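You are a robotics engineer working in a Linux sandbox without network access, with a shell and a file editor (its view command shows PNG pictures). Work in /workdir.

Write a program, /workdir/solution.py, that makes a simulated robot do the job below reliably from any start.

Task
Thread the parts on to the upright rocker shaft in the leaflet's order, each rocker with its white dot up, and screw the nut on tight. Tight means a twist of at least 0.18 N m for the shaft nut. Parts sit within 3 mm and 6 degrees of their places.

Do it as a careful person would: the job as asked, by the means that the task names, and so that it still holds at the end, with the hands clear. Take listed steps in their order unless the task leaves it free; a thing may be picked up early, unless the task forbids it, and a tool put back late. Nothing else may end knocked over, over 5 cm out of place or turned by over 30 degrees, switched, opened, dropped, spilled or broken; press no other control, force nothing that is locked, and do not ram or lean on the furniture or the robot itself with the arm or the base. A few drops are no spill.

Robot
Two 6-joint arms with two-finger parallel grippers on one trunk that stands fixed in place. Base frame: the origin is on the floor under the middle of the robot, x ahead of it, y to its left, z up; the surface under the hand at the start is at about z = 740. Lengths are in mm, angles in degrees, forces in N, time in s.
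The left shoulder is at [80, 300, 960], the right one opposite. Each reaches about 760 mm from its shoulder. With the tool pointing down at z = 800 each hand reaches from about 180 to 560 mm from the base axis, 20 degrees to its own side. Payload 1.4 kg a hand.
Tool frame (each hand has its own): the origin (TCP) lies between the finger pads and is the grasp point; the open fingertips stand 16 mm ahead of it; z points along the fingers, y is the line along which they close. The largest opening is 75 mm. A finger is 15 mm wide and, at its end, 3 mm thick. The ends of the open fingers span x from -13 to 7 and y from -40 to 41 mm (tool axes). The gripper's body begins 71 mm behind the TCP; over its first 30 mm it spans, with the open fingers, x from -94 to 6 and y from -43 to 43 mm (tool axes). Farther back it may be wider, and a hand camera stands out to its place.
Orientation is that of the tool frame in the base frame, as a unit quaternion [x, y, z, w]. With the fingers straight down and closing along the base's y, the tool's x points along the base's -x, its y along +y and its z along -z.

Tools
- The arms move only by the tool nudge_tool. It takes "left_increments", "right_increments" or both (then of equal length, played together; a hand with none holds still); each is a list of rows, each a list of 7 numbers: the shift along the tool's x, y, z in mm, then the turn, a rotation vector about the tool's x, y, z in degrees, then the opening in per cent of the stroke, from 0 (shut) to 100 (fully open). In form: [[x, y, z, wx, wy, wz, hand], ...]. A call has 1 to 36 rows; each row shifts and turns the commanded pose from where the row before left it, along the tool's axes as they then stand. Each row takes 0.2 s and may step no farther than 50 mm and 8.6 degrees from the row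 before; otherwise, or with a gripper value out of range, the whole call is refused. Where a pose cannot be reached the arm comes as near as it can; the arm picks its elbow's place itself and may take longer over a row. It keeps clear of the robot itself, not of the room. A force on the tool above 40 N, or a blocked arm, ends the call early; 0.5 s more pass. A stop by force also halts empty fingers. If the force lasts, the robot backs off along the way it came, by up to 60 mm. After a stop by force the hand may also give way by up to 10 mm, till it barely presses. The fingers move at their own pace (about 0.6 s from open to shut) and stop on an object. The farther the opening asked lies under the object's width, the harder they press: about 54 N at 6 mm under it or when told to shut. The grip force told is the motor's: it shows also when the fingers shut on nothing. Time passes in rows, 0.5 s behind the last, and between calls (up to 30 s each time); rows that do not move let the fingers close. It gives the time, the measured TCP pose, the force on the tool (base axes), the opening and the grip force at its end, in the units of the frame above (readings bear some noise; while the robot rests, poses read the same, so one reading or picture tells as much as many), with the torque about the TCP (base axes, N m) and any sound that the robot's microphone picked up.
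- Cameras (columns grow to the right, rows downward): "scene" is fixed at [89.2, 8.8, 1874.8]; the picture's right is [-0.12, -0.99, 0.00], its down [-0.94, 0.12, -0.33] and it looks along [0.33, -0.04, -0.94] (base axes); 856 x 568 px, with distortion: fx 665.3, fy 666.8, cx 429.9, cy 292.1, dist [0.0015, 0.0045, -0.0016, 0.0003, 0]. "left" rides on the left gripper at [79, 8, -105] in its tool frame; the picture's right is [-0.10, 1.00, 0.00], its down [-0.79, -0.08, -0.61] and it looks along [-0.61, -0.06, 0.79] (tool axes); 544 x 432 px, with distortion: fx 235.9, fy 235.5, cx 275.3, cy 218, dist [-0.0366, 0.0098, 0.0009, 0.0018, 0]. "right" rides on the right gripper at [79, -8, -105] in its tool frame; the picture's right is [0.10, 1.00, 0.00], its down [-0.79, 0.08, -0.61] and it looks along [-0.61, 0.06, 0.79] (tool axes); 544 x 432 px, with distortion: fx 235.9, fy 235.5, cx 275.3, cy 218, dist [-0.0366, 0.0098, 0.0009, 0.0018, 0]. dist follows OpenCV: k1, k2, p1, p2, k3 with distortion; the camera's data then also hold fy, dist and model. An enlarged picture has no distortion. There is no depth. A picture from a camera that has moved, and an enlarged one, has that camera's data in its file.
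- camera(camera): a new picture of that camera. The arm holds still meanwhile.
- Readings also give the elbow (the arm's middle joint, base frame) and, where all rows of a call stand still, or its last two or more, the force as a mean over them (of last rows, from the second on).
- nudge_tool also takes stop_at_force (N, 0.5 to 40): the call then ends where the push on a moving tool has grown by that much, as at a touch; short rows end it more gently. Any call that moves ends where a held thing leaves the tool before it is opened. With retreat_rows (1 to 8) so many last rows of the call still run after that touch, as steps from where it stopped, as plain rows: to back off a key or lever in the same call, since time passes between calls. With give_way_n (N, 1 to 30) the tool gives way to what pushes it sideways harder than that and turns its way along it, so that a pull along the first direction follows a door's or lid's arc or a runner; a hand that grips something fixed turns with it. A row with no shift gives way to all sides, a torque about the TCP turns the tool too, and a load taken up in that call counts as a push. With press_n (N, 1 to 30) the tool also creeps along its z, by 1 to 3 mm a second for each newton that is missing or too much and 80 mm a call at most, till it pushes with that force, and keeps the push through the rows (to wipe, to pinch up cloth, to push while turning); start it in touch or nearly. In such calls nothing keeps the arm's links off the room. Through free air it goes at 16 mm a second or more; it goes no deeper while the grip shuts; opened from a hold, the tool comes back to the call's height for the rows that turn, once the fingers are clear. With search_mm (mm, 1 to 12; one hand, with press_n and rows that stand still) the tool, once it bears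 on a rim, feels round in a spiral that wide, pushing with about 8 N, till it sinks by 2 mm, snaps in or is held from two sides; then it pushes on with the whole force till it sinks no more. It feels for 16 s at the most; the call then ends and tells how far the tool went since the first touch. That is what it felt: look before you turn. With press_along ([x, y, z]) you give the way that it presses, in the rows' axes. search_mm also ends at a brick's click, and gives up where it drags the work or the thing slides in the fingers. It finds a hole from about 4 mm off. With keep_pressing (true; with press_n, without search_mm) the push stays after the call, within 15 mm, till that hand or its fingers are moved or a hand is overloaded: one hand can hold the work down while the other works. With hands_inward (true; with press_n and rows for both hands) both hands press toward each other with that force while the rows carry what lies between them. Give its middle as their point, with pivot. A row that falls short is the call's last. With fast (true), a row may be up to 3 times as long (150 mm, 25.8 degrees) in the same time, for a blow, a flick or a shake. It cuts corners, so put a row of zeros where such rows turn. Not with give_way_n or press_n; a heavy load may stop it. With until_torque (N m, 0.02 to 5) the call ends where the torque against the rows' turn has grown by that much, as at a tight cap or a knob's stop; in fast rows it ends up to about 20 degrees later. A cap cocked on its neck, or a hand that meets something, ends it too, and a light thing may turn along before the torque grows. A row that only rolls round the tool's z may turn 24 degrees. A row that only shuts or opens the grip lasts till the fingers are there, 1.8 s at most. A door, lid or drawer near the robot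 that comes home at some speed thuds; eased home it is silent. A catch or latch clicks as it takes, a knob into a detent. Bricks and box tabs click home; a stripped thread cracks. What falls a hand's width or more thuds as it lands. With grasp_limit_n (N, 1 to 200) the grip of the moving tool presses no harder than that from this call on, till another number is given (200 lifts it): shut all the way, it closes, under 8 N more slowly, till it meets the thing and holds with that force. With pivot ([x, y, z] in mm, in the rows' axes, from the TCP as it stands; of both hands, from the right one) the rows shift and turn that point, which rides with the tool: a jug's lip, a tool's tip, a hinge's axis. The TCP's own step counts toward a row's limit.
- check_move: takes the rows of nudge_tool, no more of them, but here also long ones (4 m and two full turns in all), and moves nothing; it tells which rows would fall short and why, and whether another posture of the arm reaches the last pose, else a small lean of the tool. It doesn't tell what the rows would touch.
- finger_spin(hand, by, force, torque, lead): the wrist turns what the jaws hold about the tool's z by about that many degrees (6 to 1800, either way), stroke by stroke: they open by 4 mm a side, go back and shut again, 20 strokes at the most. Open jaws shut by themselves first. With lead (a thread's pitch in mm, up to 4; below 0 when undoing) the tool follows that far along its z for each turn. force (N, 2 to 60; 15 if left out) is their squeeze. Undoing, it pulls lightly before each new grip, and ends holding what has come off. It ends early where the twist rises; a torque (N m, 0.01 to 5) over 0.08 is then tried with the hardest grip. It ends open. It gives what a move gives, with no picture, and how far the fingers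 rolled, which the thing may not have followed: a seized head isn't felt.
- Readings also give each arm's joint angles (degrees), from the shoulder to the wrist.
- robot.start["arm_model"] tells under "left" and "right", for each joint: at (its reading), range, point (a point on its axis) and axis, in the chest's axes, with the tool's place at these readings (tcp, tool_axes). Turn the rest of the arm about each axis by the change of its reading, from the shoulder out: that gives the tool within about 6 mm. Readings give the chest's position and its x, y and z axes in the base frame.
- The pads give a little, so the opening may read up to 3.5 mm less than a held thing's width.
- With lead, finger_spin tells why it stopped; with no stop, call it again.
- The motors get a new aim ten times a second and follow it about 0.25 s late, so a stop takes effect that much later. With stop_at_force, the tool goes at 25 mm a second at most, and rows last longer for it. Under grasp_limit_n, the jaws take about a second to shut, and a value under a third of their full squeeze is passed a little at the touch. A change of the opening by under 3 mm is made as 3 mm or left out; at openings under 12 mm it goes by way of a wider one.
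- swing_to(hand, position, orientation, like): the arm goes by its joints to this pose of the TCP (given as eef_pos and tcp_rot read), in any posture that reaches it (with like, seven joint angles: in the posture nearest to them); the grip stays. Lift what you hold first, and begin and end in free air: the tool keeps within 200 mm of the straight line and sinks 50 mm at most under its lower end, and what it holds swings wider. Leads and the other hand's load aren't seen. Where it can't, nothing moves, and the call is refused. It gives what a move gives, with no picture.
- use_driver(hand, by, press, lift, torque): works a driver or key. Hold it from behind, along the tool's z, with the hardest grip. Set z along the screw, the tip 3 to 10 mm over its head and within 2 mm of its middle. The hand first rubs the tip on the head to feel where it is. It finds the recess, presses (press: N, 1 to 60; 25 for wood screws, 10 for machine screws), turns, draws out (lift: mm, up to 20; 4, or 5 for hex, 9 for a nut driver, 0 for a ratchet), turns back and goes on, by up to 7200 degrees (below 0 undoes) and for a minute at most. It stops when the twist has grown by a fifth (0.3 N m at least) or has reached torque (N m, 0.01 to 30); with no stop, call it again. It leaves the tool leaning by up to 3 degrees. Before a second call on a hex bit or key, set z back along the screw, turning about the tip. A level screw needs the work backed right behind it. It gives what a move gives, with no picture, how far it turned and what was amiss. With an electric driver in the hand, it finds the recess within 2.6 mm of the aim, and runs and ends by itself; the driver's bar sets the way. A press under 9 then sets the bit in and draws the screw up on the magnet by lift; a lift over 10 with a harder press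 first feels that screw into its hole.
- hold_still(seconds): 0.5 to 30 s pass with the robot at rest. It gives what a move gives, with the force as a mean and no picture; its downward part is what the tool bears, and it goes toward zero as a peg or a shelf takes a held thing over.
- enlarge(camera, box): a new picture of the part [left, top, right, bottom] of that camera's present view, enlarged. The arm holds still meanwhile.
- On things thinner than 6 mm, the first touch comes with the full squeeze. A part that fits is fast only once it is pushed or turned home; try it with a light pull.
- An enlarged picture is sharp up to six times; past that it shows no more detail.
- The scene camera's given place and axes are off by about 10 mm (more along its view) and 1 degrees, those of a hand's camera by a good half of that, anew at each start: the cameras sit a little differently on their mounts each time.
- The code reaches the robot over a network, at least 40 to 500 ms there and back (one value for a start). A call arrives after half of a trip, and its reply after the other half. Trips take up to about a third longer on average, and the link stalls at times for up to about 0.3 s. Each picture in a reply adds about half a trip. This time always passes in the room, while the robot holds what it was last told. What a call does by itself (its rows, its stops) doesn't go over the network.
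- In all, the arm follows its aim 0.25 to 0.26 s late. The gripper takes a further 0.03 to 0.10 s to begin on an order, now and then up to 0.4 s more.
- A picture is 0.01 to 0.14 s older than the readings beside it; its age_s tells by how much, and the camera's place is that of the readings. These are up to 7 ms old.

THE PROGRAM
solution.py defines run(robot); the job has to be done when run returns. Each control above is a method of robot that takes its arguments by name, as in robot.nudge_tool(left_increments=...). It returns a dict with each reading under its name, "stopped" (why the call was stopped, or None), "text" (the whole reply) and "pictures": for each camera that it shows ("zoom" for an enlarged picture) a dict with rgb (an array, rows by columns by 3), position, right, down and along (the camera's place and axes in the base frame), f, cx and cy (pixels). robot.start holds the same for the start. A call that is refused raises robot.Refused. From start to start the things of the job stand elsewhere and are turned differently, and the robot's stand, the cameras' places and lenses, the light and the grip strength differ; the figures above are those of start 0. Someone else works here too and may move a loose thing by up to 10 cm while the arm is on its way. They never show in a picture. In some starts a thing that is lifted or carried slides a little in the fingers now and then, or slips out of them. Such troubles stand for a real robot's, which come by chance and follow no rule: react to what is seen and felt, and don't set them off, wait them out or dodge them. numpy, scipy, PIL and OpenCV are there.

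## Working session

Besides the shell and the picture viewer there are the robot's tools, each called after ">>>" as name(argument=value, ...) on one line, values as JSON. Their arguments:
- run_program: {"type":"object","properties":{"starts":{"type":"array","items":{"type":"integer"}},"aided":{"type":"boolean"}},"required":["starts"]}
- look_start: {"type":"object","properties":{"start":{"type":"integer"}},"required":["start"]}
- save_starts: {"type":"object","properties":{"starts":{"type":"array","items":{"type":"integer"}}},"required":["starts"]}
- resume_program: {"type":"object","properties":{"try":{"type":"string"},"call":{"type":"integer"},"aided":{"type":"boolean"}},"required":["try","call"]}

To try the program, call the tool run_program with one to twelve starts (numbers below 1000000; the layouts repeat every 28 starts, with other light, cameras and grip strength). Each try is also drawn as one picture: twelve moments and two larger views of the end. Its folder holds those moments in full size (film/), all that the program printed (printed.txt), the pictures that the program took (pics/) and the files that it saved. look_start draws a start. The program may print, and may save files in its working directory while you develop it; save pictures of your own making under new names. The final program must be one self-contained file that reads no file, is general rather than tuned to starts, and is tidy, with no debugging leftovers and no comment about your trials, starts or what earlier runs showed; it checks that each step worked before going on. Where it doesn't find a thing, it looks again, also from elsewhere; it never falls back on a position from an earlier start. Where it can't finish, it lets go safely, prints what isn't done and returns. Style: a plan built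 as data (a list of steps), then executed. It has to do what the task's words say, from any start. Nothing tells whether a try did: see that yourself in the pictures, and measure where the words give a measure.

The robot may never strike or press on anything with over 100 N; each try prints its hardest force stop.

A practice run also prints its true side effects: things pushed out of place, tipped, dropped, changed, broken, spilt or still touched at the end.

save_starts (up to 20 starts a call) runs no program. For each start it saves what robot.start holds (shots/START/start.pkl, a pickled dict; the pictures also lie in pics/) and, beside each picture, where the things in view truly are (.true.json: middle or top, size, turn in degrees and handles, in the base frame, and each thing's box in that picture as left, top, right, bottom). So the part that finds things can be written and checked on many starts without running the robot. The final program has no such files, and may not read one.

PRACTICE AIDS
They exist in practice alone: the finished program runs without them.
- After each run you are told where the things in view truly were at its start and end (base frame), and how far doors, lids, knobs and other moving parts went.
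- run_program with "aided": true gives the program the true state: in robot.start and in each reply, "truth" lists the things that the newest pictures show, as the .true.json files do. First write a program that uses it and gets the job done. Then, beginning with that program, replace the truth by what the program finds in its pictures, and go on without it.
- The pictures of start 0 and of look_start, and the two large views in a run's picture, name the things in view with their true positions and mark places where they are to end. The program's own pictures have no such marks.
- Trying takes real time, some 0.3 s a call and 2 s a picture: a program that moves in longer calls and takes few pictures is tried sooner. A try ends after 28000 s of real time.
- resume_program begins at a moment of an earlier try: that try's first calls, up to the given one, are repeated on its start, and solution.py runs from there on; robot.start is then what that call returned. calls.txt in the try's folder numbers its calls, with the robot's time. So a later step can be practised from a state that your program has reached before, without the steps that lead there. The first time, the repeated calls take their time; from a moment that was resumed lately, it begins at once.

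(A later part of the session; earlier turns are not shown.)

```bash
cd /workdir && cat src/k_job.py
```

```text
# ---------------------------------------------------------------- the job

PLATE_VIEWS = [(0, 170, 170, 10), (-40, 150, 230, 25), (40, 150, 230, 25), (0, 110, 245, 35)]
FULL, GUIDING, LIGHT, SLACK = 200, 15, 6, 2     # grips, N
LOOKOUTS = [(230, 5, 50, 0, 13, 0), (230, -40, 50, 0, 13, 0), (360, -35, 70, 0, 26, 0)]     # polar, of the left hand
PITCH, MOST_TURNS = 1.5, 9
SNUG, FIRM, TIGHT = 0.15, 0.24, 0.27      # N m, as read: the joints add about 0.05
WRINGS = (64, 54, 44, 59, 49, 39)     # degrees; all unlike, as the twist dips where the fingers slip over a knurl


def steps_between(start, end, pitch):
    return np.linspace(start, end, int(np.max(np.abs(np.subtract(end, start)) / pitch)) + 2)[1:]


class Job:
    def __init__(self, robot):
        self.arms = [Arm(robot, name) for name in SIDES]
        self.robot, self.bench = robot, Bench(robot, self.arms)
        self.tried = []     # the holds that have been tried for the part that is due
        self.origin = None     # where the part in the hand lay on the bench
        self.twists = [0.0, 0.0]     # at the end of the last two strokes on the nut
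        self.evictions = self.regrips = 0

    # -- getting ready

    def clear_view(self):
        for arm in self.arms:
            distance, bearing = to_polar(arm.side, arm.pose)[:2]
            arm.glide([(distance, bearing, 50, 0, 35, 0), folded(bearing), folded(arm.parking[1]), arm.parking])

    def park(self, arm):
        if not arm.is_parked:
            arm.travel(from_polar(arm.side, arm.parking)[0], self.bench.room())

    def look_around(self, notice):
        """Holds each hand's camera high over the bench, for what the scene camera does not show."""
        for arm in self.arms:
            arm.open_to(75)
            lookouts = np.multiply(LOOKOUTS, [1, arm.side, 1, 1, 1, 1])
            arm.glide([folded(arm.parking[1])])
            for lookout in lookouts:
                arm.glide([lookout])
                notice(arm)
            arm.glide([lookouts[1], folded(arm.parking[1]), arm.parking])

    def find_shaft(self):
        bench = self.bench
        if not bench.find_plate([Chart(bench.overview())]):
            charts = []
            self.look_around(lambda arm: charts.append(Chart(arm.overview())))
            if not bench.find_plate(charts):
                raise Trouble("the plate with the shaft is not to be seen")
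        bench.earlier = bench.look_at_shaft()
        bench.survey()

    def calibrate_arms(self):
        for arm in self.arms:
            self.calibrate(arm)
            self.park(arm)

    def calibrate(self, arm):
        """Looks at the plate and its shaft from several sides to learn how far the arm's readings are off."""
        plate, room = self.bench.plate, self.bench.room()
        corners = carry(plate, np.vstack([SLAB, ROD]))
        sightings = 0
        for slant, distance, height, lean in PLATE_VIEWS:
            heading = to_polar(arm.side, plate)[1] + slant
            places = [plate[:3, 3] + turn(UP * heading) @ [-distance - more, 0, height] for more in range(0, 200, 20)]
            views = hand_pose(places, heading, lean)
            views = views[ease(arm, views[:, None], room, 75) > 6]
            if len(views) and arm.route(views[0], room, 22) is not None:
                arm.travel(views[0], room)
                if sightings < 2:
                    arm.calibrate_camera()
                sightings += arm.find(arm.view(corners, EXACT), FIXTURE, plate, EXACT, 0.45, (), 60) is not None
        if not sightings:
            raise Trouble(f"the {arm.name} hand's camera does not find the plate")

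    def find_parts(self):
        """Where parts are missing, looks for them with the hands' cameras."""
        bench = self.bench
        if len(bench.parts + bench.threaded) <= len(ORDER):
            self.search_bench()

    def search_bench(self):
        bench = self.bench
        bench.strangers = []
        self.look_around(lambda arm: bench.note_lumps(bench.chart(arm.overview()), arm.close_up, sight=500))

    def make_room(self):
        """Gets parts that lie hard by the shaft into the open before the stack stands in the way."""
        while self.evictions < 6:
            self.evictions += 1
            self.bench.survey()
            choice = eviction(self.bench, self.arms)
            if choice is None:
                break
            getattr(self, choice.how)(choice)

    # -- on the bench

    @staticmethod
    def see_on_bench(arm, part, doubt):
        """The pose of a loose part as it seems to an empty hand, made level about the point where it is taken."""
        kind, picture = part.kind, arm.view(part.corners, doubt)
        frame = arm.find(picture, kind.solids, part.frame, doubt, 0.42)
        if frame is None:
            fit = propped_up(picture, kind, part.frame)
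            if fit is None:
                raise Trouble(f"the {kind.name} is not where it lay")
            frame = fit.frame
        place = carry(frame, kind.grip_height * UP) - kind.grip_height * UP
        return level(place, yaw_of(frame if kind.sides else part.frame))

    def come_down(self, choice, height, opening):
        """Brings the fingertips on to the axis of a loose part, looking at it twice on the way."""
        part, (arm, slant, lean, _) = choice.part, choice.hold
        kind, room = part.kind, self.bench.room_without(part)
        arm.open_to(WIDE, grasp_limit_n=FULL)
        arm.travel(hand_on(part.frame, height + HOVER, slant, lean), self.bench.room())
        self.bench.parts.remove(part)
        for above, doubt in ((16, spread(6, 6, 0.5, 0.3, 0.3, 3)), (0, spread(1, 1, 0.5, 0.3, 0.3, 1))):
            part.frame = self.see_on_bench(arm, part, doubt)
            if bench_ease([choice.hold], part.frame, height, opening, room)[0] < -4:
                raise Trouble(f"the {kind.name} lies otherwise than it did")
            if arm.opening > opening + 5:
                arm.open_to(opening)
            arm.move([hand_on(part.frame, height + above, slant, lean)], 10.0)
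        arm.settle(hand_on(part.frame, height, slant, lean), (2.0, 2.0, 1.5))

    def pick(self, choice):
        arm = choice.hold.arm
        self.come_down(choice, choice.part.kind.grip_height, WIDE)
        self.take_hold(arm, choice.part, FULL)
        self.origin = choice.part.frame
        arm.move([moved(arm.pose, HOVER * UP)], 12.0)
        self.check_load(arm)

    @staticmethod
    def take_hold(arm, part, force):
        kind, held = part.kind, inverse(arm.pose) @ part.frame
        held[1, 3] = -held[1, 2] * kind.grip_height
        arm.open_to(0, grasp_limit_n=force)
        if not kind.width - 5 < arm.opening < kind.width + 3:
            raise Trouble(f"the fingers have not got the {kind.name} by its hub")
        arm.load = Part(kind, held)

    @staticmethod
    def check_load(arm):
        if arm.opening < arm.load.kind.width - 8:
            raise Trouble(f"the {arm.load.kind.name} has left the fingers")

    def see_load(self, arm, also=(), screens=()):
        """Measures how the part sits in the hand; gives the picture, which takes in some more points."""
        self.check_load(arm)
        kind, heading = arm.load.kind, yaw_of(arm.pose) + 180
        picture = arm.picture(np.vstack([carry(arm.pose, arm.load.corners), *also]), 10)
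        expected = arm.load_pose
        expected = moved(expected, -arm.pose[:3, 1] * carry(arm.load.frame, kind.grip_height * UP)[1])
        screens = arm.hand_solids() + list(screens)

        def fitted(slip):
            doubt = turned_spread(heading, 2 * slip, 0.3, 2 * slip, 1, 5 * slip, 5 * slip)
            return locate(picture, kind.solids, expected, doubt, screens, 40 * slip)

        fit = fitted(1)
        if fit.quality < 0.5:
            fit = max(fit, fitted(3), key=lambda either: either.quality)
        if fit.quality < 0.3:
            raise Trouble(f"the {kind.name} is not to be made out in the hand")
        arm.load.frame = inverse(arm.pose) @ fit.frame
        return picture

    @staticmethod
    def bearing_at(arm, frame):
        """The pose of the hand that has its load in this pose."""
        return frame @ inverse(arm.load.frame)

    def lay_down(self, arm, place):
        arm.travel(self.bearing_at(arm, moved(place, HOVER * UP)), self.bench.room())
        self.see_load(arm)
        arm.move([self.bearing_at(arm, moved(place, 6 * UP))], 12.0)
        arm.move([self.bearing_at(arm, moved(place, -1 * UP))], 3.0, free=False)
        self.let_go(arm, WIDE)
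        arm.move([moved(arm.pose, HOVER * UP)], 12.0)

    def let_go(self, arm, opening):
        arm.load = self.origin = None
        arm.open_to(opening)

    def lay(self, choice):
        self.pick(choice)
        self.lay_down(choice.hold.arm, choice.goal)
        self.park(choice.hold.arm)

    def push(self, choice):
        """Slides a part with the shut fingers in its bore, along a way that is given in the part's frame."""
        part, (arm, slant, lean, _) = choice.part, choice.hold
        self.come_down(choice, choice.goal[0][2] + 2, 0)
        arm.move(grip_pose(carry(part.frame, choice.goal), yaw_of(part.frame) + slant, lean), 9.0, free=False)
        arm.move([moved(arm.pose, HOVER * UP)], 10.0)
        self.park(arm)

    def roll(self, choice):
        """Turns a fallen part over: the hand tips it on to an edge, and it rolls over that between slack fingers."""
        self.pick(choice)
        arm, (tipping, rolling) = choice.hold.arm, rolling_ways(choice.part, choice.hold)
        arm.move(tipping, 10.0)
        self.origin = None
        arm.open_to(0, grasp_limit_n=SLACK)
        arm.move(rolling, 4.0, free=False)
        self.let_go(arm, choice.part.kind.width + 22)
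        arm.move([backed_off(arm.pose), moved(backed_off(arm.pose), 25 * UP)], 10.0)
        self.park(arm)

    def seek(self, kind):
        """The loose parts of this kind; where none shows, it looks again, and then with the hands' cameras."""
        bench = self.bench
        bench.survey()
        if not bench.loose(kind):
            bench.survey(afresh=True)
        if not bench.loose(kind):
            self.search_bench()
        if not bench.loose(kind):
            raise Trouble(f"no {kind.name} is to be seen")
        return bench.loose(kind)

    def fetch(self, kind):
        """Gets a part of this kind into a hand, in a hold that can take it to its seat."""
        for _ in range(8):
            choice = choose(self.bench, self.arms, self.seek(kind), self.tried)
            self.tried.append(choice.hold)
            if choice.how == "take":
                self.pick(choice)
                return choice.hold, choice.goal
            getattr(self, choice.how)(choice)
            self.tried.pop()
        raise Trouble(f"no good hold on a {kind.name} was found")

    # -- on the shaft

    def see_shaft(self, arm, height):
        """Measures the load and, about this height, the shaft; gives the place of the shaft's foot as it seems."""
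        bench = self.bench
        centre = bench.on_shaft(height)
        below = [moved(centre, rise * UP)[:3, 3] for rise in (-45, 0)]
        picture = self.see_load(arm, below, placed(shaft(), bench.plate))
        solids = placed(shaft(bench.seat), bench.plate)
        if height < bench.seat + 40:
            solids += bench.stack[-1].solids if bench.stack else placed(plate(), bench.plate)
        solids = [(solid, inverse(centre) @ frame) for solid, frame in solids]
        screens = arm.hand_solids() + Part(arm.load.kind, arm.load_pose).solids
        frame = arm.find(picture, solids, centre, EXACT, 0.2, screens, 8)
        if frame is None:
            raise Trouble("the shaft is not to be made out")
        return frame[:3, 3] - height * UP

    def aim_at_tip(self, arm, heading):
        """Brings the load just over the tip; gives its pose there, taken down to the shaft's foot."""
        for height in (10, 4):
            foot = level(self.see_shaft(arm, TIP), self.yaw_for(arm, heading))
            target = self.bearing_at(arm, moved(foot, (TIP + height) * UP))
            if arm.freedom(target[None])[0] < -4:
                raise Trouble(f"the {arm.load.kind.name} has turned in the fingers")
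            arm.move([target], 6.0)
        arm.settle(target, (1.5, 1.5, 6))
        return foot

    def mount(self, arm, heading, height, slack):
        """Sets the load on the shaft at a height under the tip, and aims anew whenever it catches."""
        over_tip = level(self.bench.on_shaft(OVER_TIP)[:3, 3], self.yaw_for(arm, heading))
        arm.travel(self.bearing_at(arm, over_tip), self.bench.room())
        for _ in range(4):
            foot = self.aim_at_tip(arm, heading)
            if self.sink(arm, foot, height, 2.5, slack):
                return foot
            arm.move([self.bearing_at(arm, moved(foot, OVER_TIP * UP))], 6.0)
        raise Trouble(f"the {arm.load.kind.name} does not go on to the shaft")

    @staticmethod
    def yaw_for(arm, heading):
        """The yaw that the load has when it is level and the hand has this heading."""
        return heading + 90 - np.degrees(np.arctan2(arm.load.frame[1, 1], arm.load.frame[1, 0]))

    def sink(self, arm, foot, height, step, slack):
        """Takes the load down the shaft to a height; tells whether it has got there."""
        target = self.bearing_at(arm, moved(foot, height * UP))
        start = arm.pose[2, 3] - target[2, 3]
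        arm.move([moved(target, rise * UP) for rise in steps_between(start, 0, step)], step + 3, free=False)
        if arm.miss(target)[2] < -slack:
            arm.move([moved(target, 0.8 * max(arm.miss(target)[2], -10) * UP)], step + 3, free=False)
        self.check_load(arm)
        return arm.miss(target)[2] >= -slack

    def jiggle(self, arm, foot):
        """Works the load round in a small circle, under a light push, so that it finds the middle of the shaft."""
        under = self.bearing_at(arm, moved(foot, (arm.load_pose[2, 3] - TABLE - 8) * UP))
        arm.move([under] + [moved(under, aside) for aside in ring_points(6, 0, 3)[0]] + [under], 8.0, free=False)

    def lower(self, arm, foot, height, step, slack):
        """Sinks the load to a height; where it jams, it is jiggled, or eased up and centred on the shaft anew."""
        for _ in range(3):
            if self.sink(arm, foot, height, step, slack):
                return
            self.jiggle(arm, foot)
            if self.sink(arm, foot, height, step, slack):
                return
            arm.move([moved(arm.pose, 4 * UP)], 4.0, free=False)
            foot = level(self.see_shaft(arm, arm.load_pose[2, 3] - TABLE), yaw_of(foot))
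        raise Trouble(f"the {arm.load.kind.name} does not go down the shaft")

    def lean_back(self, arm, frame, lean):
        """Lets the load, which the shaft keeps level, turn between the fingers while the hand leans further."""
        start = self.bearing_at(arm, frame)
        centre = frame[:3, 3] + arm.load.kind.grip_height * UP
        angles = steps_between(0, to_polar(arm.side, start)[4] - lean, 3.0)
        poses = [swung(start, centre, start[:3, 1] * angle) for angle in angles]
        arm.open_to(0, grasp_limit_n=LIGHT)
        arm.move(poses, 7.0, free=False)
        arm.load.frame = inverse(poses[-1]) @ frame
        arm.open_to(0, grasp_limit_n=GUIDING)

    def swing(self, arm, frame, angle):
        arm.move([self.bearing_at(arm, moved(frame, spin=UP * part)) for part in steps_between(0, angle, 5.0)],
                 12.0, free=False)

    def leave_seat(self, arm):
        self.let_go(arm, arm.load.kind.width + 14)
        arm.move(way_out(arm.pose), 10.0)
        self.park(arm)

    def thread(self, kind):
        bench = self.bench
        (arm, _, lean, _), course = self.fetch(kind)
        foot = self.mount(arm, course.first, TIP - 9, 5.0)
        middle = max(LEAN_HEIGHT, bench.seat + 3)
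        for height in sorted({max(SHOULDER - 14, middle), middle}, reverse=True):
            self.lower(arm, foot, height, 4.0, 6.0)
        if course.lean != lean:
            self.lean_back(arm, moved(foot, middle * UP), course.lean)
        if kind.sides:
            self.swing(arm, moved(foot, middle * UP), wrap(bench.seat_yaw - yaw_of(foot)))
            foot = level(foot[:3, 3], bench.seat_yaw)
            for above, step in ((16, 10.0), (5, 4.0)):
                self.lower(arm, foot, min(middle, bench.seat + course.drop + above), step, 8.0)
                foot = level(self.see_shaft(arm, bench.seat), bench.seat_yaw)
        self.lower(arm, foot, bench.seat + course.drop + 0.5, 4.0, 6.0)
        bench.newest = bench.seated(kind, bench.seat_yaw)
        self.leave_seat(arm)

    def is_threaded(self, kind):
        bench = self.bench
        bench.newest = bench.find_on_shaft(kind) or bench.newest
        if bench.newest:
            self.tried, self.regrips = [], 0
        return bench.newest is not None

    def see_on_shaft(self, arm, part):
        """The pose of a part on the shaft, as it seems to an empty hand; after a poor fit it looks higher and lower."""
        screens = placed(shaft(), self.bench.plate)
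        for play, least in ((1.5, 0.5), (5, 0.35)):
            doubt = spread(0.3, 0.3, play, 1, 1, 1)
            frame = arm.find(arm.view(part.corners, doubt), part.kind.solids, part.frame, doubt, least, screens)
            if frame is not None:
                return level(frame[:3, 3], yaw_of(part.frame))
        raise Trouble(f"the {part.kind.name} is not to be made out on the shaft")

    def amiss(self):
        """Whether the newest part is too far from its place; a little more passes once it has been put right."""
        bench, part, slack = self.bench, self.bench.newest, 0.5 * self.regrips
        askew = abs(wrap(yaw_of(part.frame) - bench.seat_yaw)) if part.kind.sides else 0
        return askew > min(2.5, 5.5 - bench.lead) + slack or part.frame[2, 3] - TABLE - bench.seat > 3.5 + slack

    def put_right(self, kind):
        """Takes the newest part by its hub once more, if need be, to turn it to its place and push it home."""
        if not self.amiss():
            return
        bench, part = self.bench, self.bench.newest
        self.regrips += 1
        bench.survey()
        hold, angle = best_regrip(bench, self.arms, part, self.tried)
        arm, slant, lean, _ = hold
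        self.tried.append(hold)
        arm.open_to(kind.width + 18, grasp_limit_n=FULL)
        arm.travel(backed_off(hand_on(part.frame, kind.grip_height, slant, lean)), bench.room())
        frame = self.see_on_shaft(arm, part)
        grip = hand_on(frame, kind.grip_height, slant, lean)
        arm.move([way_out(grip)[0], grip], 8.0)
        arm.settle(grip)
        self.take_hold(arm, Part(kind, frame), GUIDING)
        self.swing(arm, moved(frame, 2 * UP), angle)
        foot = moved(frame, (TABLE - part.frame[2, 3]) * UP, angle * UP)
        self.lower(arm, foot, bench.seat, 4.0, 6.0)
        self.leave_seat(arm)
        self.tried = []

    def is_in_place(self, kind):
        bench = self.bench
        if self.regrips:
            bench.newest = bench.find_on_shaft(kind) or bench.newest
        if self.amiss():
            return False
        bench.stack_newest()
        return True

    # -- the nut

    def start_nut(self, kind):
        """Sets the nut on the tip and turns it into the thread."""
        (arm, *_), course = self.fetch(kind)
        foot = self.mount(arm, course.first, THREAD_START, 4.0)
        self.swing(arm, moved(foot, (THREAD_START - 1.5) * UP), -FIRST_TURN)
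        self.leave_seat(arm)

    def tighten(self, kind):
        """Runs the nut down stroke by stroke until it is snug, and then turns it on until the twist is there.

        The last strokes are few and brisk, since the stack creeps round for as long as the nut drags on it.
        """
        bench, nut = self.bench, self.bench.newest
        hold, first, span = best_strokes(bench, self.arms, self.tried)
        arm, _, lean, _ = hold
        self.tried.append(hold)

        def around(angles, press=0.0):
            return grip_pose(nut.frame[:3, 3] + (kind.grip_height - press) * UP, first - angles, lean)

        def stroke(angle, pace, **options):
            arm.settle(around(0))
            self.take_hold(arm, nut, FULL)
            twist = arm.wring(around(steps_between(0, angle, pace), 1.0), **options)
            self.let_go(arm, WIDE)
            angle = wrap(first + 180 - yaw_of(arm.pose))
            nut.frame[2, 3] = max(nut.frame[2, 3] - PITCH * angle / 360, TABLE + bench.seat - 2)
            arm.move(around(steps_between(angle, 0, 8.0)), 17.0)
            return twist

        arm.open_to(WIDE, grasp_limit_n=FULL)
        arm.travel(backed_off(around(0)), bench.room())
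        nut.frame = self.see_on_shaft(arm, nut)
        arm.move([around(0)], 8.0)
        for number in range(int(MOST_TURNS * 360 / span)):
            if number % 4 == 0:
                nut.frame = self.see_on_shaft(arm, nut)
            if stroke(span, 8.0, until_torque=SNUG) >= SNUG:
                break
        for angle in np.multiply(WRINGS, min(span / max(WRINGS), 1)):
            self.twists = [self.twists[1], stroke(angle, 16.5, fast=True)]
            if self.has_twist():
                break
        arm.move([backed_off(arm.pose)], 10.0)
        self.park(arm)

    def has_twist(self):
        """Whether one reading shows the twist with much to spare, or two running with a little."""
        return self.twists[1] >= TIGHT or min(self.twists) >= FIRM

    def is_tight(self, kind):
        bench = self.bench
        bench.newest = bench.find_on_shaft(kind) or bench.newest
        return self.has_twist() and bench.newest.frame[2, 3] < TABLE + bench.seat + 3

    # -- when a step fails

    def withdraw(self, arm):
        """Lets go of what a hand holds, back where it lay unless it is well down the shaft, and parks the hand."""
        bench = self.bench
        held = arm.load is not None and arm.opening > arm.load.kind.width - 8
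        at_shaft = arm.pose[2, 3] > TABLE + SEAT and bench.away(arm.pose) < 30
        height = arm.load_pose[2, 3] - TABLE if held else 0
        if held and self.origin is not None and (not at_shaft or height > max(bench.seat + 11, SHOULDER - 20)):
            arm.move([moved(arm.pose, (max(OVER_TIP - height, 5) if at_shaft else 20) * UP)], 6.0)
            self.lay_down(arm, self.origin)
        else:
            self.let_go(arm, max(WIDE, arm.opening + 10) if arm.opening > 6 else 0)
            if at_shaft:
                arm.move(way_out(arm.pose), 10.0)
            elif arm.pose[2, 3] < TABLE + HOVER:
                arm.move([moved(arm.pose, HOVER * UP)], 10.0)
        self.park(arm)

    def recover(self):
        """Gets the hands out of the way and looks at the bench anew, for things may have moved."""
        if self.bench.top is None:
            return
        for arm in self.arms:
            for _ in range(3):
                if arm.is_parked or self.attempt("withdraw", self.withdraw, arm):
                    break
        self.bench.survey(afresh=True)

    def attempt(self, name, act, *things):
        """Tells whether an act went through, and says why not."""
        try:
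            act(*things)
            return True
        except (Trouble, ValueError, self.robot.Refused) as trouble:
            print(f"{name}: {trouble}")
            return False


Step = namedtuple("Step", "name act check things", defaults=(None, ()))
PLAN = [Step("clear the scene camera's view", Job.clear_view),
        Step("find the shaft", Job.find_shaft),
        Step("calibrate the arms", Job.calibrate_arms),
        Step("find the parts", Job.find_parts),
        Step("make room round the shaft", Job.make_room),
        *(step for kind in ORDER for step in (
            Step(f"thread on a {kind.name}", Job.thread, Job.is_threaded, [kind]),
            Step(f"set the {kind.name} in its place", Job.put_right, Job.is_in_place, [kind]))),
        Step("start the nut on its thread", Job.start_nut, Job.is_threaded, [NUT]),
        Step("screw the nut on tight", Job.tighten, Job.is_tight, [NUT])]
TRIES = 12


def carry_out(job, step):
    for _ in range(TRIES):
        went_through = job.attempt(step.name, step.act, job, *step.things)
        if not went_through:
            job.recover()
        if step.check(job, *step.things) if step.check else went_through:
            return True
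    return False


def run(robot):
    job = Job(robot)
    for number, step in enumerate(PLAN):
        if not carry_out(job, step):
            print("Not done:", ", ".join(step.name for step in PLAN[number:]))
            return
```

```bash
cd /workdir && cat src/i_bench.py && cat src/h_kinds.py
```

```text
# ---------------------------------------------------------------- the bench

FIXTURE = placed(plate() + shaft(), np.eye(4))
BASE, END = placed(plate(), np.eye(4)), placed(shaft(SHOULDER - 2), pose(-TIP * UP))
SLAB = box((-50, -40, 0), (50, 40, 19)).corners
ROD = box((-12, -12, 0), (12, 12, TIP)).corners
CUPBOARD = box((-1200, 40, -TABLE), (-390, 900, 1200)).corners     # in the plate's frame
WORKPLACE = 500     # how far from the shaft a part may lie
LEAD = 0.36     # degrees: a good half of what the nut, as it gets tight, drags each part round on the one below


def columns(places, radius, height):
    """Balls that fill upright columns on these places."""
    return np.array([[x, y, TABLE + z, radius] for x, y, _ in places
                     for z in np.arange(radius, height, 1.5 * radius)]).reshape(-1, 4)


def straightened(picture, frame):
    """A pose of the fixture, set right by where its plate and the end of its shaft show, each by itself."""
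    for _ in range(3):
        base = refine([picture], BASE, frame, spread(2, 2, 0, 0, 0, 1), placed(shaft(), frame)).frame
        end = locate(picture, END, base @ pose(TIP * UP), spread(2, 2, 0, 0, 0, 0), tries=1, pitch=0.5).frame
        frame = moved(base, spin=np.degrees(np.cross(base[:3, 2], unit(end[:3, 3] - base[:3, 3]))))
    return frame


class Bench:
    """What is known of the plate with its stack, of the loose parts, and of what else is in the way."""

    def __init__(self, robot, arms):
        self.robot, self.arms, self.correction = robot, arms, np.eye(4)
        self.plate = self.whole = self.top = None
        self.newest = None      # a part that is on the shaft but not yet known to sit in its place
        self.earlier = None     # a picture of the shaft without that part
        self.stack, self.parts, self.strangers, self.walls, self.clearings = [], [], [], [], []

    @property
    def seat(self):
        """How high over the bench the next part comes to sit."""
        return SEAT + sum(part.kind.height for part in self.stack)

    @property
    def lead(self):
        """How far the next part is set out of line with the plate, against the drag of the nut."""
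        return LEAD * (len(self.stack) + 1)

    @property
    def seat_yaw(self):
        return yaw_of(self.plate) + self.lead

    @property
    def threaded(self):
        return self.stack + [self.newest] * (self.newest is not None)

    @property
    def finished(self):
        """The parts as they will sit on the shaft."""
        seats = np.cumsum([SEAT] + [kind.height for kind in ORDER])
        return [Part(kind, self.on_shaft(seat)) for kind, seat in zip(ORDER, seats)]

    def loose(self, kind):
        """The loose parts of this kind, whichever way up they lie; the likeliest, if more show than are due."""
        parts = sorted((part for part in self.parts if part.kind.name == kind.name), key=lambda part: -part.likeness)
        return parts[:(ORDER[len(self.stack):] + [NUT]).count(kind)]

    def on_shaft(self, height):
        return moved(self.plate, height * UP)

    def away(self, frame):
        """How far a thing is from the shaft."""
        return norm(frame[:2, 3] - self.plate[:2, 3])

    def overview(self):
        shot = self.robot.camera(camera="scene")["pictures"]["scene"]
        self.whole = Picture(shot, self.correction @ camera_pose(shot))
        for arm in self.arms:
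            for corners in arm_hulls(arm.side, arm.pose):
                self.whole.hide(corners)
        return self.whole

    def picture(self, points, margin):
        shot = zoom(self.robot, "scene", self.whole, points, margin, 6.0)
        return Picture(shot, self.correction @ camera_pose(shot))

    def find_plate(self, charts):
        """Finds the plate among the lumps on some charts, and from its upright shaft how the scene camera is tilted."""
        for sizes, chart in itertools.product(((24, 55), (7, 24)), charts):
            for place, _ in sorted(chart.lumps(*sizes), key=lambda lump: norm(lump[0][:2])):
                picture = self.picture([place, place + TIP * UP], 70)
                guesses = [level(place, yaw) for yaw in range(0, 180, 10)]
                rough = best_fit(picture, FIXTURE, guesses, 45, spread(25, 25, 12, 1, 1, 20), pitch=2.0).frame
                fit = locate(picture, FIXTURE, level(rough[:3, 3], yaw_of(rough)), spread(3, 3, 12, 1, 1, 2), (), 40)
                if fit.quality > 0.56:
                    seen = straightened(picture, fit.frame)
                    upright = turn_vector(level(UP, yaw_of(seen)) @ inverse(seen))
                    found = on_table(swung(seen, picture.frame[:3, 3], upright), picture)
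                    self.correction = found @ inverse(seen) @ self.correction
                    self.plate = moved(found, spin=UP * 180 * (found[:2, 1] @ found[:2, 3] < 0))
                    return True
        return False

    def chart(self, picture):
        chart = Chart(picture)
        for corners in [carry(self.plate, SLAB), carry(self.plate, ROD)] + [part.corners for part in self.threaded]:
            chart.account_for(corners)
        return chart

    def survey(self, afresh=False):
        """Brings the list of loose things up to date from the scene camera, or makes it anew for all that it shows."""
        chart = self.chart(self.overview())
        if afresh:
            covered = chart.known | ~chart.seen
            self.parts = [part for part in self.parts if covered[chart.under(part.balls[:, :3])].any()]
            self.strangers = []
        self.parts = [part for part in self.parts if chart.wood[chart.under(part.balls[:, :3])].mean() < 0.3]
        self.strangers = [place for place in self.strangers if not chart.wood[cell_of(place)]]
        self.note_lumps(chart, self.picture)
        self.walls, self.top = chart.walls(), chart.top
        self.clearings = [place for place in chart.clearings() if 120 < norm(place - self.plate[:3, 3]) < 290]

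    def note_lumps(self, chart, closer, sight=np.inf):
        """Looks closely at each new lump round about the shaft, and then at what is left, since parts may touch."""
        for part in self.parts:
            chart.account_for(part.corners)
        picture, count = None, len(self.parts)
        for place, _ in chart.lumps(7, 32):
            known = [*self.strangers, *(ball[:3] for part in self.parts for ball in part.balls)]
            far = self.away(pose(place)) > WORKPLACE or norm(place[:2] - chart.eye[:2]) > sight
            if far or any(norm(place[:2] - other[:2]) < 14 for other in known):
                continue
            if picture is None or not picture.shows(picture.project(place + ring_points(50, 0, 30)[0])).all():
                picture = closer([place], 55)
            part = identify(picture, place, placed(shaft(), self.plate))
            if part is None or not chart.bears_out(part):
                self.strangers.append(place)
                continue
            rivals = [other for other in self.parts if norm(part.frame[:3, 3] - other.frame[:3, 3]) < 15]
            if all(part.likeness > other.likeness for other in rivals):
                self.parts = [other for other in self.parts if other not in rivals] + [part]
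        if len(self.parts) > count:
            self.note_lumps(chart, closer, sight)

    def look_at_shaft(self):
        self.overview()
        return self.picture([self.on_shaft(height)[:3, 3] for height in (self.seat, TIP)], 42)

    def find_on_shaft(self, kind):
        """The part of this kind that the scene camera shows over the stack and did not show before, or None."""
        picture, screens = self.look_at_shaft(), placed(shaft(), self.plate)
        yaws, found = range(0, 360, 10) if kind.sides else [0], []
        for heights, favour in (([self.seat], 0.05), (np.arange(self.seat + 8, TIP, 10), 0)):
            guesses = [moved(self.on_shaft(height), spin=yaw * UP) for height in heights for yaw in yaws]
            fit = best_fit(picture, kind.solids, guesses, 3, spread(1, 1, 3, 2, 2, 20), screens)
            before = refine([self.earlier], kind.solids, fit.frame, EXACT, screens, reaches=[2])
            sight, aside = fit.frame[:3, 3] - picture.frame[:3, 3], (self.plate - fit.frame)[:2, 3]
            frame = moved(fit.frame, sight * (aside @ sight[:2]) / (sight[:2] @ sight[:2]))
            height = frame[2, 3] - TABLE
            if fit.quality > max(0.35, before.quality + 0.15) and self.away(frame) < 2 and height > self.seat - 5:
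                found.append(Part(kind, level(self.on_shaft(height)[:3, 3], yaw_of(frame)), fit.quality + favour))
                if fit.quality > 0.7:
                    break
        return max(found, key=lambda part: part.likeness, default=None)

    def seated(self, kind, yaw):
        return Part(kind, level(self.on_shaft(self.seat)[:3, 3], yaw))

    def stack_newest(self):
        self.stack.append(self.seated(self.newest.kind, yaw_of(self.newest.frame)))
        self.newest, self.earlier = None, self.look_at_shaft()

    def room(self, things=None, with_shaft=True):
        """What is in the way: the fixed things and these parts, or all the parts as they are."""
        slab = carry(self.plate, list(itertools.product(range(-40, 41, 16), range(-30, 31, 15), [7])))
        balls = [np.c_[slab, np.full(len(slab), 11)], columns(self.strangers, 16, 60), columns(self.walls, 10, 140)]
        balls += [part.balls for part in (self.parts + self.threaded if things is None else things)]
        balls += [columns([self.plate[:3, 3]], 8, TIP)] * with_shaft
        return Room(balls, [Block(carry(self.plate, CUPBOARD), drawn=False)], self.top)

    def room_without(self, part):
        return self.room([other for other in self.parts if other is not part] + self.threaded)

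    def room_off_shaft(self):
        return self.room(self.parts, with_shaft=False)


# ---------------------------------------------------------------- the parts

# How a part may come to lie when it falls: the pose of its shape, the slants and the lean from which a hand takes it,
# and the way (ahead, up, lean) along which that hand, canted about the part's x, rolls it over.
Tumble = namedtuple("Tumble", "frame slants lean way cant", defaults=[0])
FACE_DOWN = Tumble(pose(14 * UP, turn([180, 0, 0])), [0], -24,
                   [(48, 38, 57), (36, 30, 57), (16, 23, 54), (0, 17, 49), (-10, 14, 45)])
ON_EDGES = [Tumble(pose((0, 7, 12.5), turn([90, 0, 0]) @ turn(UP * angle)), [0, 180], 28,
                   [(0, 26, 28), (0, 23, 28)], -52) for angle in (-11, 191)]
ON_FOOT = Tumble(pose((-9, 0, 32), np.roll(np.eye(3), 1, 0)), [0, 180], 50, [(18, 31, 15), (28, 23, 15), (36, 12, 15)])
ON_FLANK = Tumble(pose((14, 9, 13.6), turn([90, 0, 0]) @ turn(UP * -111.4)), [0, 180], 28,
                  [(0, 29, 28), (0, 26, 28)], -52)
ON_SIDE = Tumble(pose((-10, 0, 10.65), turn([0, 90, 0])), [0, 180], -18, [(0, 17, 48), (0, 13, 45)])
ON_RIM = ON_SIDE._replace(frame=pose((-9, 0, 14.3), turn([0, 90, 0])), slants=[0])
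ON_HEAD = Tumble(FACE_DOWN.frame, range(0, 360, 15), -30, [(0, 19, 52), (0, 15, 51)])     # as far as on to its rim


class Kind:
    """A kind of part, the right way up or after a tumble.

    height and width are its hub's, and the fingers take it at grip_height. They come from one of its sides (headings
    from its own x; none for a round part). balls cover what juts out. Its paint, at the points named, differs from
    wood in redness and yellowness by amounts within tint. A fit counts from the quality least. A dot marks a part's
    top; a boss, looked for at the height given, marks its underside.
    """

    def __init__(self, name, shape, height, width, grip_height, least, paint, tint, sides=(), balls=(), dot=None,
                 tumble=None, boss=None):
        self.name, self.height, self.width, self.grip_height = name, height, width, grip_height
        self.solids = placed(shape, tumble.frame if tumble else np.eye(4))
        self.least, self.sides, self.dot, self.tumble, self.boss = least, sides, dot, tumble, boss
        self.paint, self.tint = np.array(paint, float), np.array(tint, float)
        self.balls = np.array([(0, 0, height / 2, width / 2 + 1), *balls], float)
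        lows, highs = self.balls[:, :2] - self.balls[:, 3:], self.balls[:, :2] + self.balls[:, 3:]
        self.corners = box((*lows.min(0), 0), (*highs.max(0), height)).corners

    def balls_at(self, frame):
        return np.c_[carry(frame, self.balls[:, :3]), self.balls[:, 3]]

    def looks_right(self, picture, fit):
        """Whether paint, dot and boss agree with a fit. Where glare hides a metal's tint, a closer fit has to do."""
        if self.boss and shows_boss(picture, fit.frame, self.boss) == (self.tumble is None):
            return False
        wood = tone_at(picture, fit.frame[:3, 3] * [1, 1, 0] + TABLE * UP + ring_points(48, 0, 5)[0])
        paint = tone_at(picture, carry(fit.frame, self.paint))
        tint = (paint - wood)[:2]
        tinted = ((tint > self.tint[:, 0]) & (tint < self.tint[:, 1])).all()
        if self.dot:
            contrast = tone_at(picture, carry(fit.frame, self.dot + ring_points(1.5, 0, 1)[0])) - paint
            return tinted and (self.tumble is None) == (contrast[2] > 0.2 and norm(contrast) > 1.4)
        return tinted or (paint[2] - wood[2] > 0.35 and fit.quality > self.least + 0.2)


def tone_at(picture, points):
    return np.median(tones(sample(picture.rgb, picture.project(points))), 0)


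def shows_boss(picture, frame, height):
    """Whether the edge of a boss draws a dark ring on the face at this height."""
    spokes = ring_points(1, 0, np.pi / 36.1)[0][:, None] * np.arange(7.5, 12.6, 0.2)[:, None] + height * UP
    light = tones(sample(picture.rgb, picture.project(carry(frame, spokes))))[..., 2].reshape(18, 4, -1).mean(1)
    banks = np.minimum(np.maximum.accumulate(light, 1), np.maximum.accumulate(light[:, ::-1], 1)[:, ::-1])
    return np.percentile((banks - light).max(1), 35) > 0.25


def rocker_kinds(name, nose, tint):
    paint = [(-19, 0, 12), (0, 11, 14), (0, -11, 14), *itertools.product((-14.5, 14), (-4, 0, 4), [12])]
    balls = [(18, 0, 7, 9), (nose, 0, 7, 8), (-26, 6, 7, 8), (-26, -6, 7, 8)]
    dot, ridge = (12 + nose * 0.22, 0.4, 12), [(0, -3, 25), (0, 3, 25), (-15, 0, 22), (15, 0, 16), (20, 0, 15)]
    ends = [(0, 0, 12, 13), (19, 0, 9, 9), (nose, 0, 6, 8), (-28, 0, 12, 8), (-25, 0, 24, 8)]
    return ([Kind(name, rocker(nose), 14, 25, 9.5, 0.45, paint, tint, (0, 180), balls, dot, tumble)
             for tumble in (None, FACE_DOWN)]
            + [Kind(name, rocker(nose), 31, 14, 19, 0.5, ridge, tint, (0, 180), ends, None, edge) for edge in ON_EDGES])


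GREY = [(-3.4, 0.2), (-3.2, -0.7)]
INLET, *FALLEN_INLETS = rocker_kinds("blue inlet rocker", 32, [(-20, -1.4), (-20, -1.8)])
EXHAUST, *FALLEN_EXHAUSTS = rocker_kinds("red exhaust rocker", 36, [(0.2, 20), (-4, 0.5)])
PEDESTAL = Kind("pedestal", pedestal(), 18, 27.2, 13.5, 0.32, [(x, y, 18) for x in (-5, 0, 5) for y in (-17, -22)],
                GREY, (90, -90), [(x, -26, 9, 10) for x in (-17, 0, 17)])
FALLEN_PEDESTALS = [
    Kind("pedestal", pedestal(), 45.6, 27.2, 30, 0.55, [(x, y, 44) for x in (-5, 0, 5) for y in (-7, 7)],
         GREY, (0, 180), [(0, 0, 33, 14), (0, -15, 5, 11), (0, 15, 5, 11)], tumble=ON_FOOT),
    Kind("pedestal", pedestal(), 47.6, 18, 22, 0.55, [(x, y, 26) for x in (9, 14, 19) for y in (-4, 4)],
         GREY, (0, 180), [(14, 0, 14, 14), (-17, 0, 10, 11), (-5, 0, 39, 11)], tumble=ON_FLANK)]
SPRING = Kind("spring", spring(), 20, 21.3, 13.5, 0.40, ring_points(9, 19.5, 4)[0], [(-30, -1.8), (-1.4, 9)])
FALLEN_SPRING = Kind("spring", spring(), 21.3, 21.3, 10, 0.5, [(x, y, 21) for x in range(-8, 9, 2) for y in (-3, 3)],
                     SPRING.tint, (0, 180), tumble=ON_SIDE)
COLLAR = Kind("collar", collar(), 8, 25.8, 7.3, 0.68, ring_points(10.2, 8, 4)[0], GREY)
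NUT = Kind("nut", nut(), 14, 28.6, 10.3, 0.42, ring_points(10, 14, 4)[0], [(-3, 3), (1.0, 20)], boss=14)
FALLEN_NUTS = [Kind("nut", nut(10.6, 13.6), 14, 28.6, 7.3, 0.5, NUT.paint, NUT.tint, tumble=ON_HEAD, boss=11.5),
               Kind("nut", nut(10.4, 13.9), 28.6, 28.6, 14, 0.45, [(0, y, 28 - y * y / 24) for y in range(-10, 11)],
                    NUT.tint, (0, 180), tumble=ON_RIM)]
KINDS = [INLET, EXHAUST, PEDESTAL, SPRING, COLLAR, NUT,
         *FALLEN_INLETS, *FALLEN_EXHAUSTS, *FALLEN_PEDESTALS, FALLEN_SPRING, *FALLEN_NUTS]
ORDER = [INLET, PEDESTAL, EXHAUST, SPRING] * 2 + [INLET, PEDESTAL, EXHAUST, COLLAR]     # as the leaflet has it


class Part:
    def __init__(self, kind, frame, likeness=0.0):
        self.kind, self.frame, self.likeness = kind, frame, likeness

    @property
    def balls(self):
        return self.kind.balls_at(self.frame)

    @property
    def corners(self):
        return carry(self.frame, self.kind.corners)

    @property
    def solids(self):
        return [(solid, self.frame @ frame) for solid, frame in self.kind.solids]


def best_fit(picture, solids, guesses, reach, doubt, screens=(), pitch=1.2):
    """Tries all the guesses roughly, and the likeliest ones closely."""
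    fits = []
    for _, rough in search(picture, solids, guesses, reach, screens, 1.0, 2 * pitch, keep=4):
        turned = [moved(rough, spin=UP * angle) for angle in (-4, -2, 0, 2, 4)]
        (_, start), = search(picture, solids, turned, 2.5, screens, 4.0, 1.3 * pitch)
        fits.append(refine([picture], solids, start, doubt, screens, pitch=pitch))
    return max(fits, key=lambda fit: fit.quality)


def propped_up(picture, kind, frame, screens=()):
    """A fit of a part that lies aslant on something else, about in this pose, or None."""
    fit = locate(picture, kind.solids, moved(frame, 8 * UP), spread(5, 5, 7, 11, 11, 5), screens, 150)
    return fit if fit.quality > 0.6 else None


def identify(picture, place, screens=()):
    """The part that lies near a place on the bench, or None."""
    found = []
    for kind in KINDS:
        guesses = [level(place, yaw) for yaw in (range(0, 360, 10) if kind.sides else [0])]
        fit = best_fit(picture, kind.solids, guesses, 25, spread(20, 20, 0, 0, 0, 20), screens)
        if kind.sides and fit.quality < 0.55 and kind.looks_right(picture, fit):
            fit = propped_up(picture, kind, fit.frame, screens) or fit
        if kind.looks_right(picture, fit):
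            likeness = (fit.quality - kind.least) * (3 if len(kind.balls) > 1 else 1)     # a ring fits any hub
            found.append((likeness, fit.quality, Part(kind, on_table(fit.frame, picture), likeness)))
    likeness, quality, part = max(found, key=lambda entry: entry[0], default=(0, 0, None))
    return part if likeness > 0 and quality > 0.39 else None


def on_table(frame, picture):
    """The frame moved along the line of sight to the height of the bench, and made level."""
    sight = frame[:3, 3] - picture.frame[:3, 3]
    return level(frame[:3, 3] + sight * (TABLE - frame[2, 3]) / sight[2], yaw_of(frame))
```

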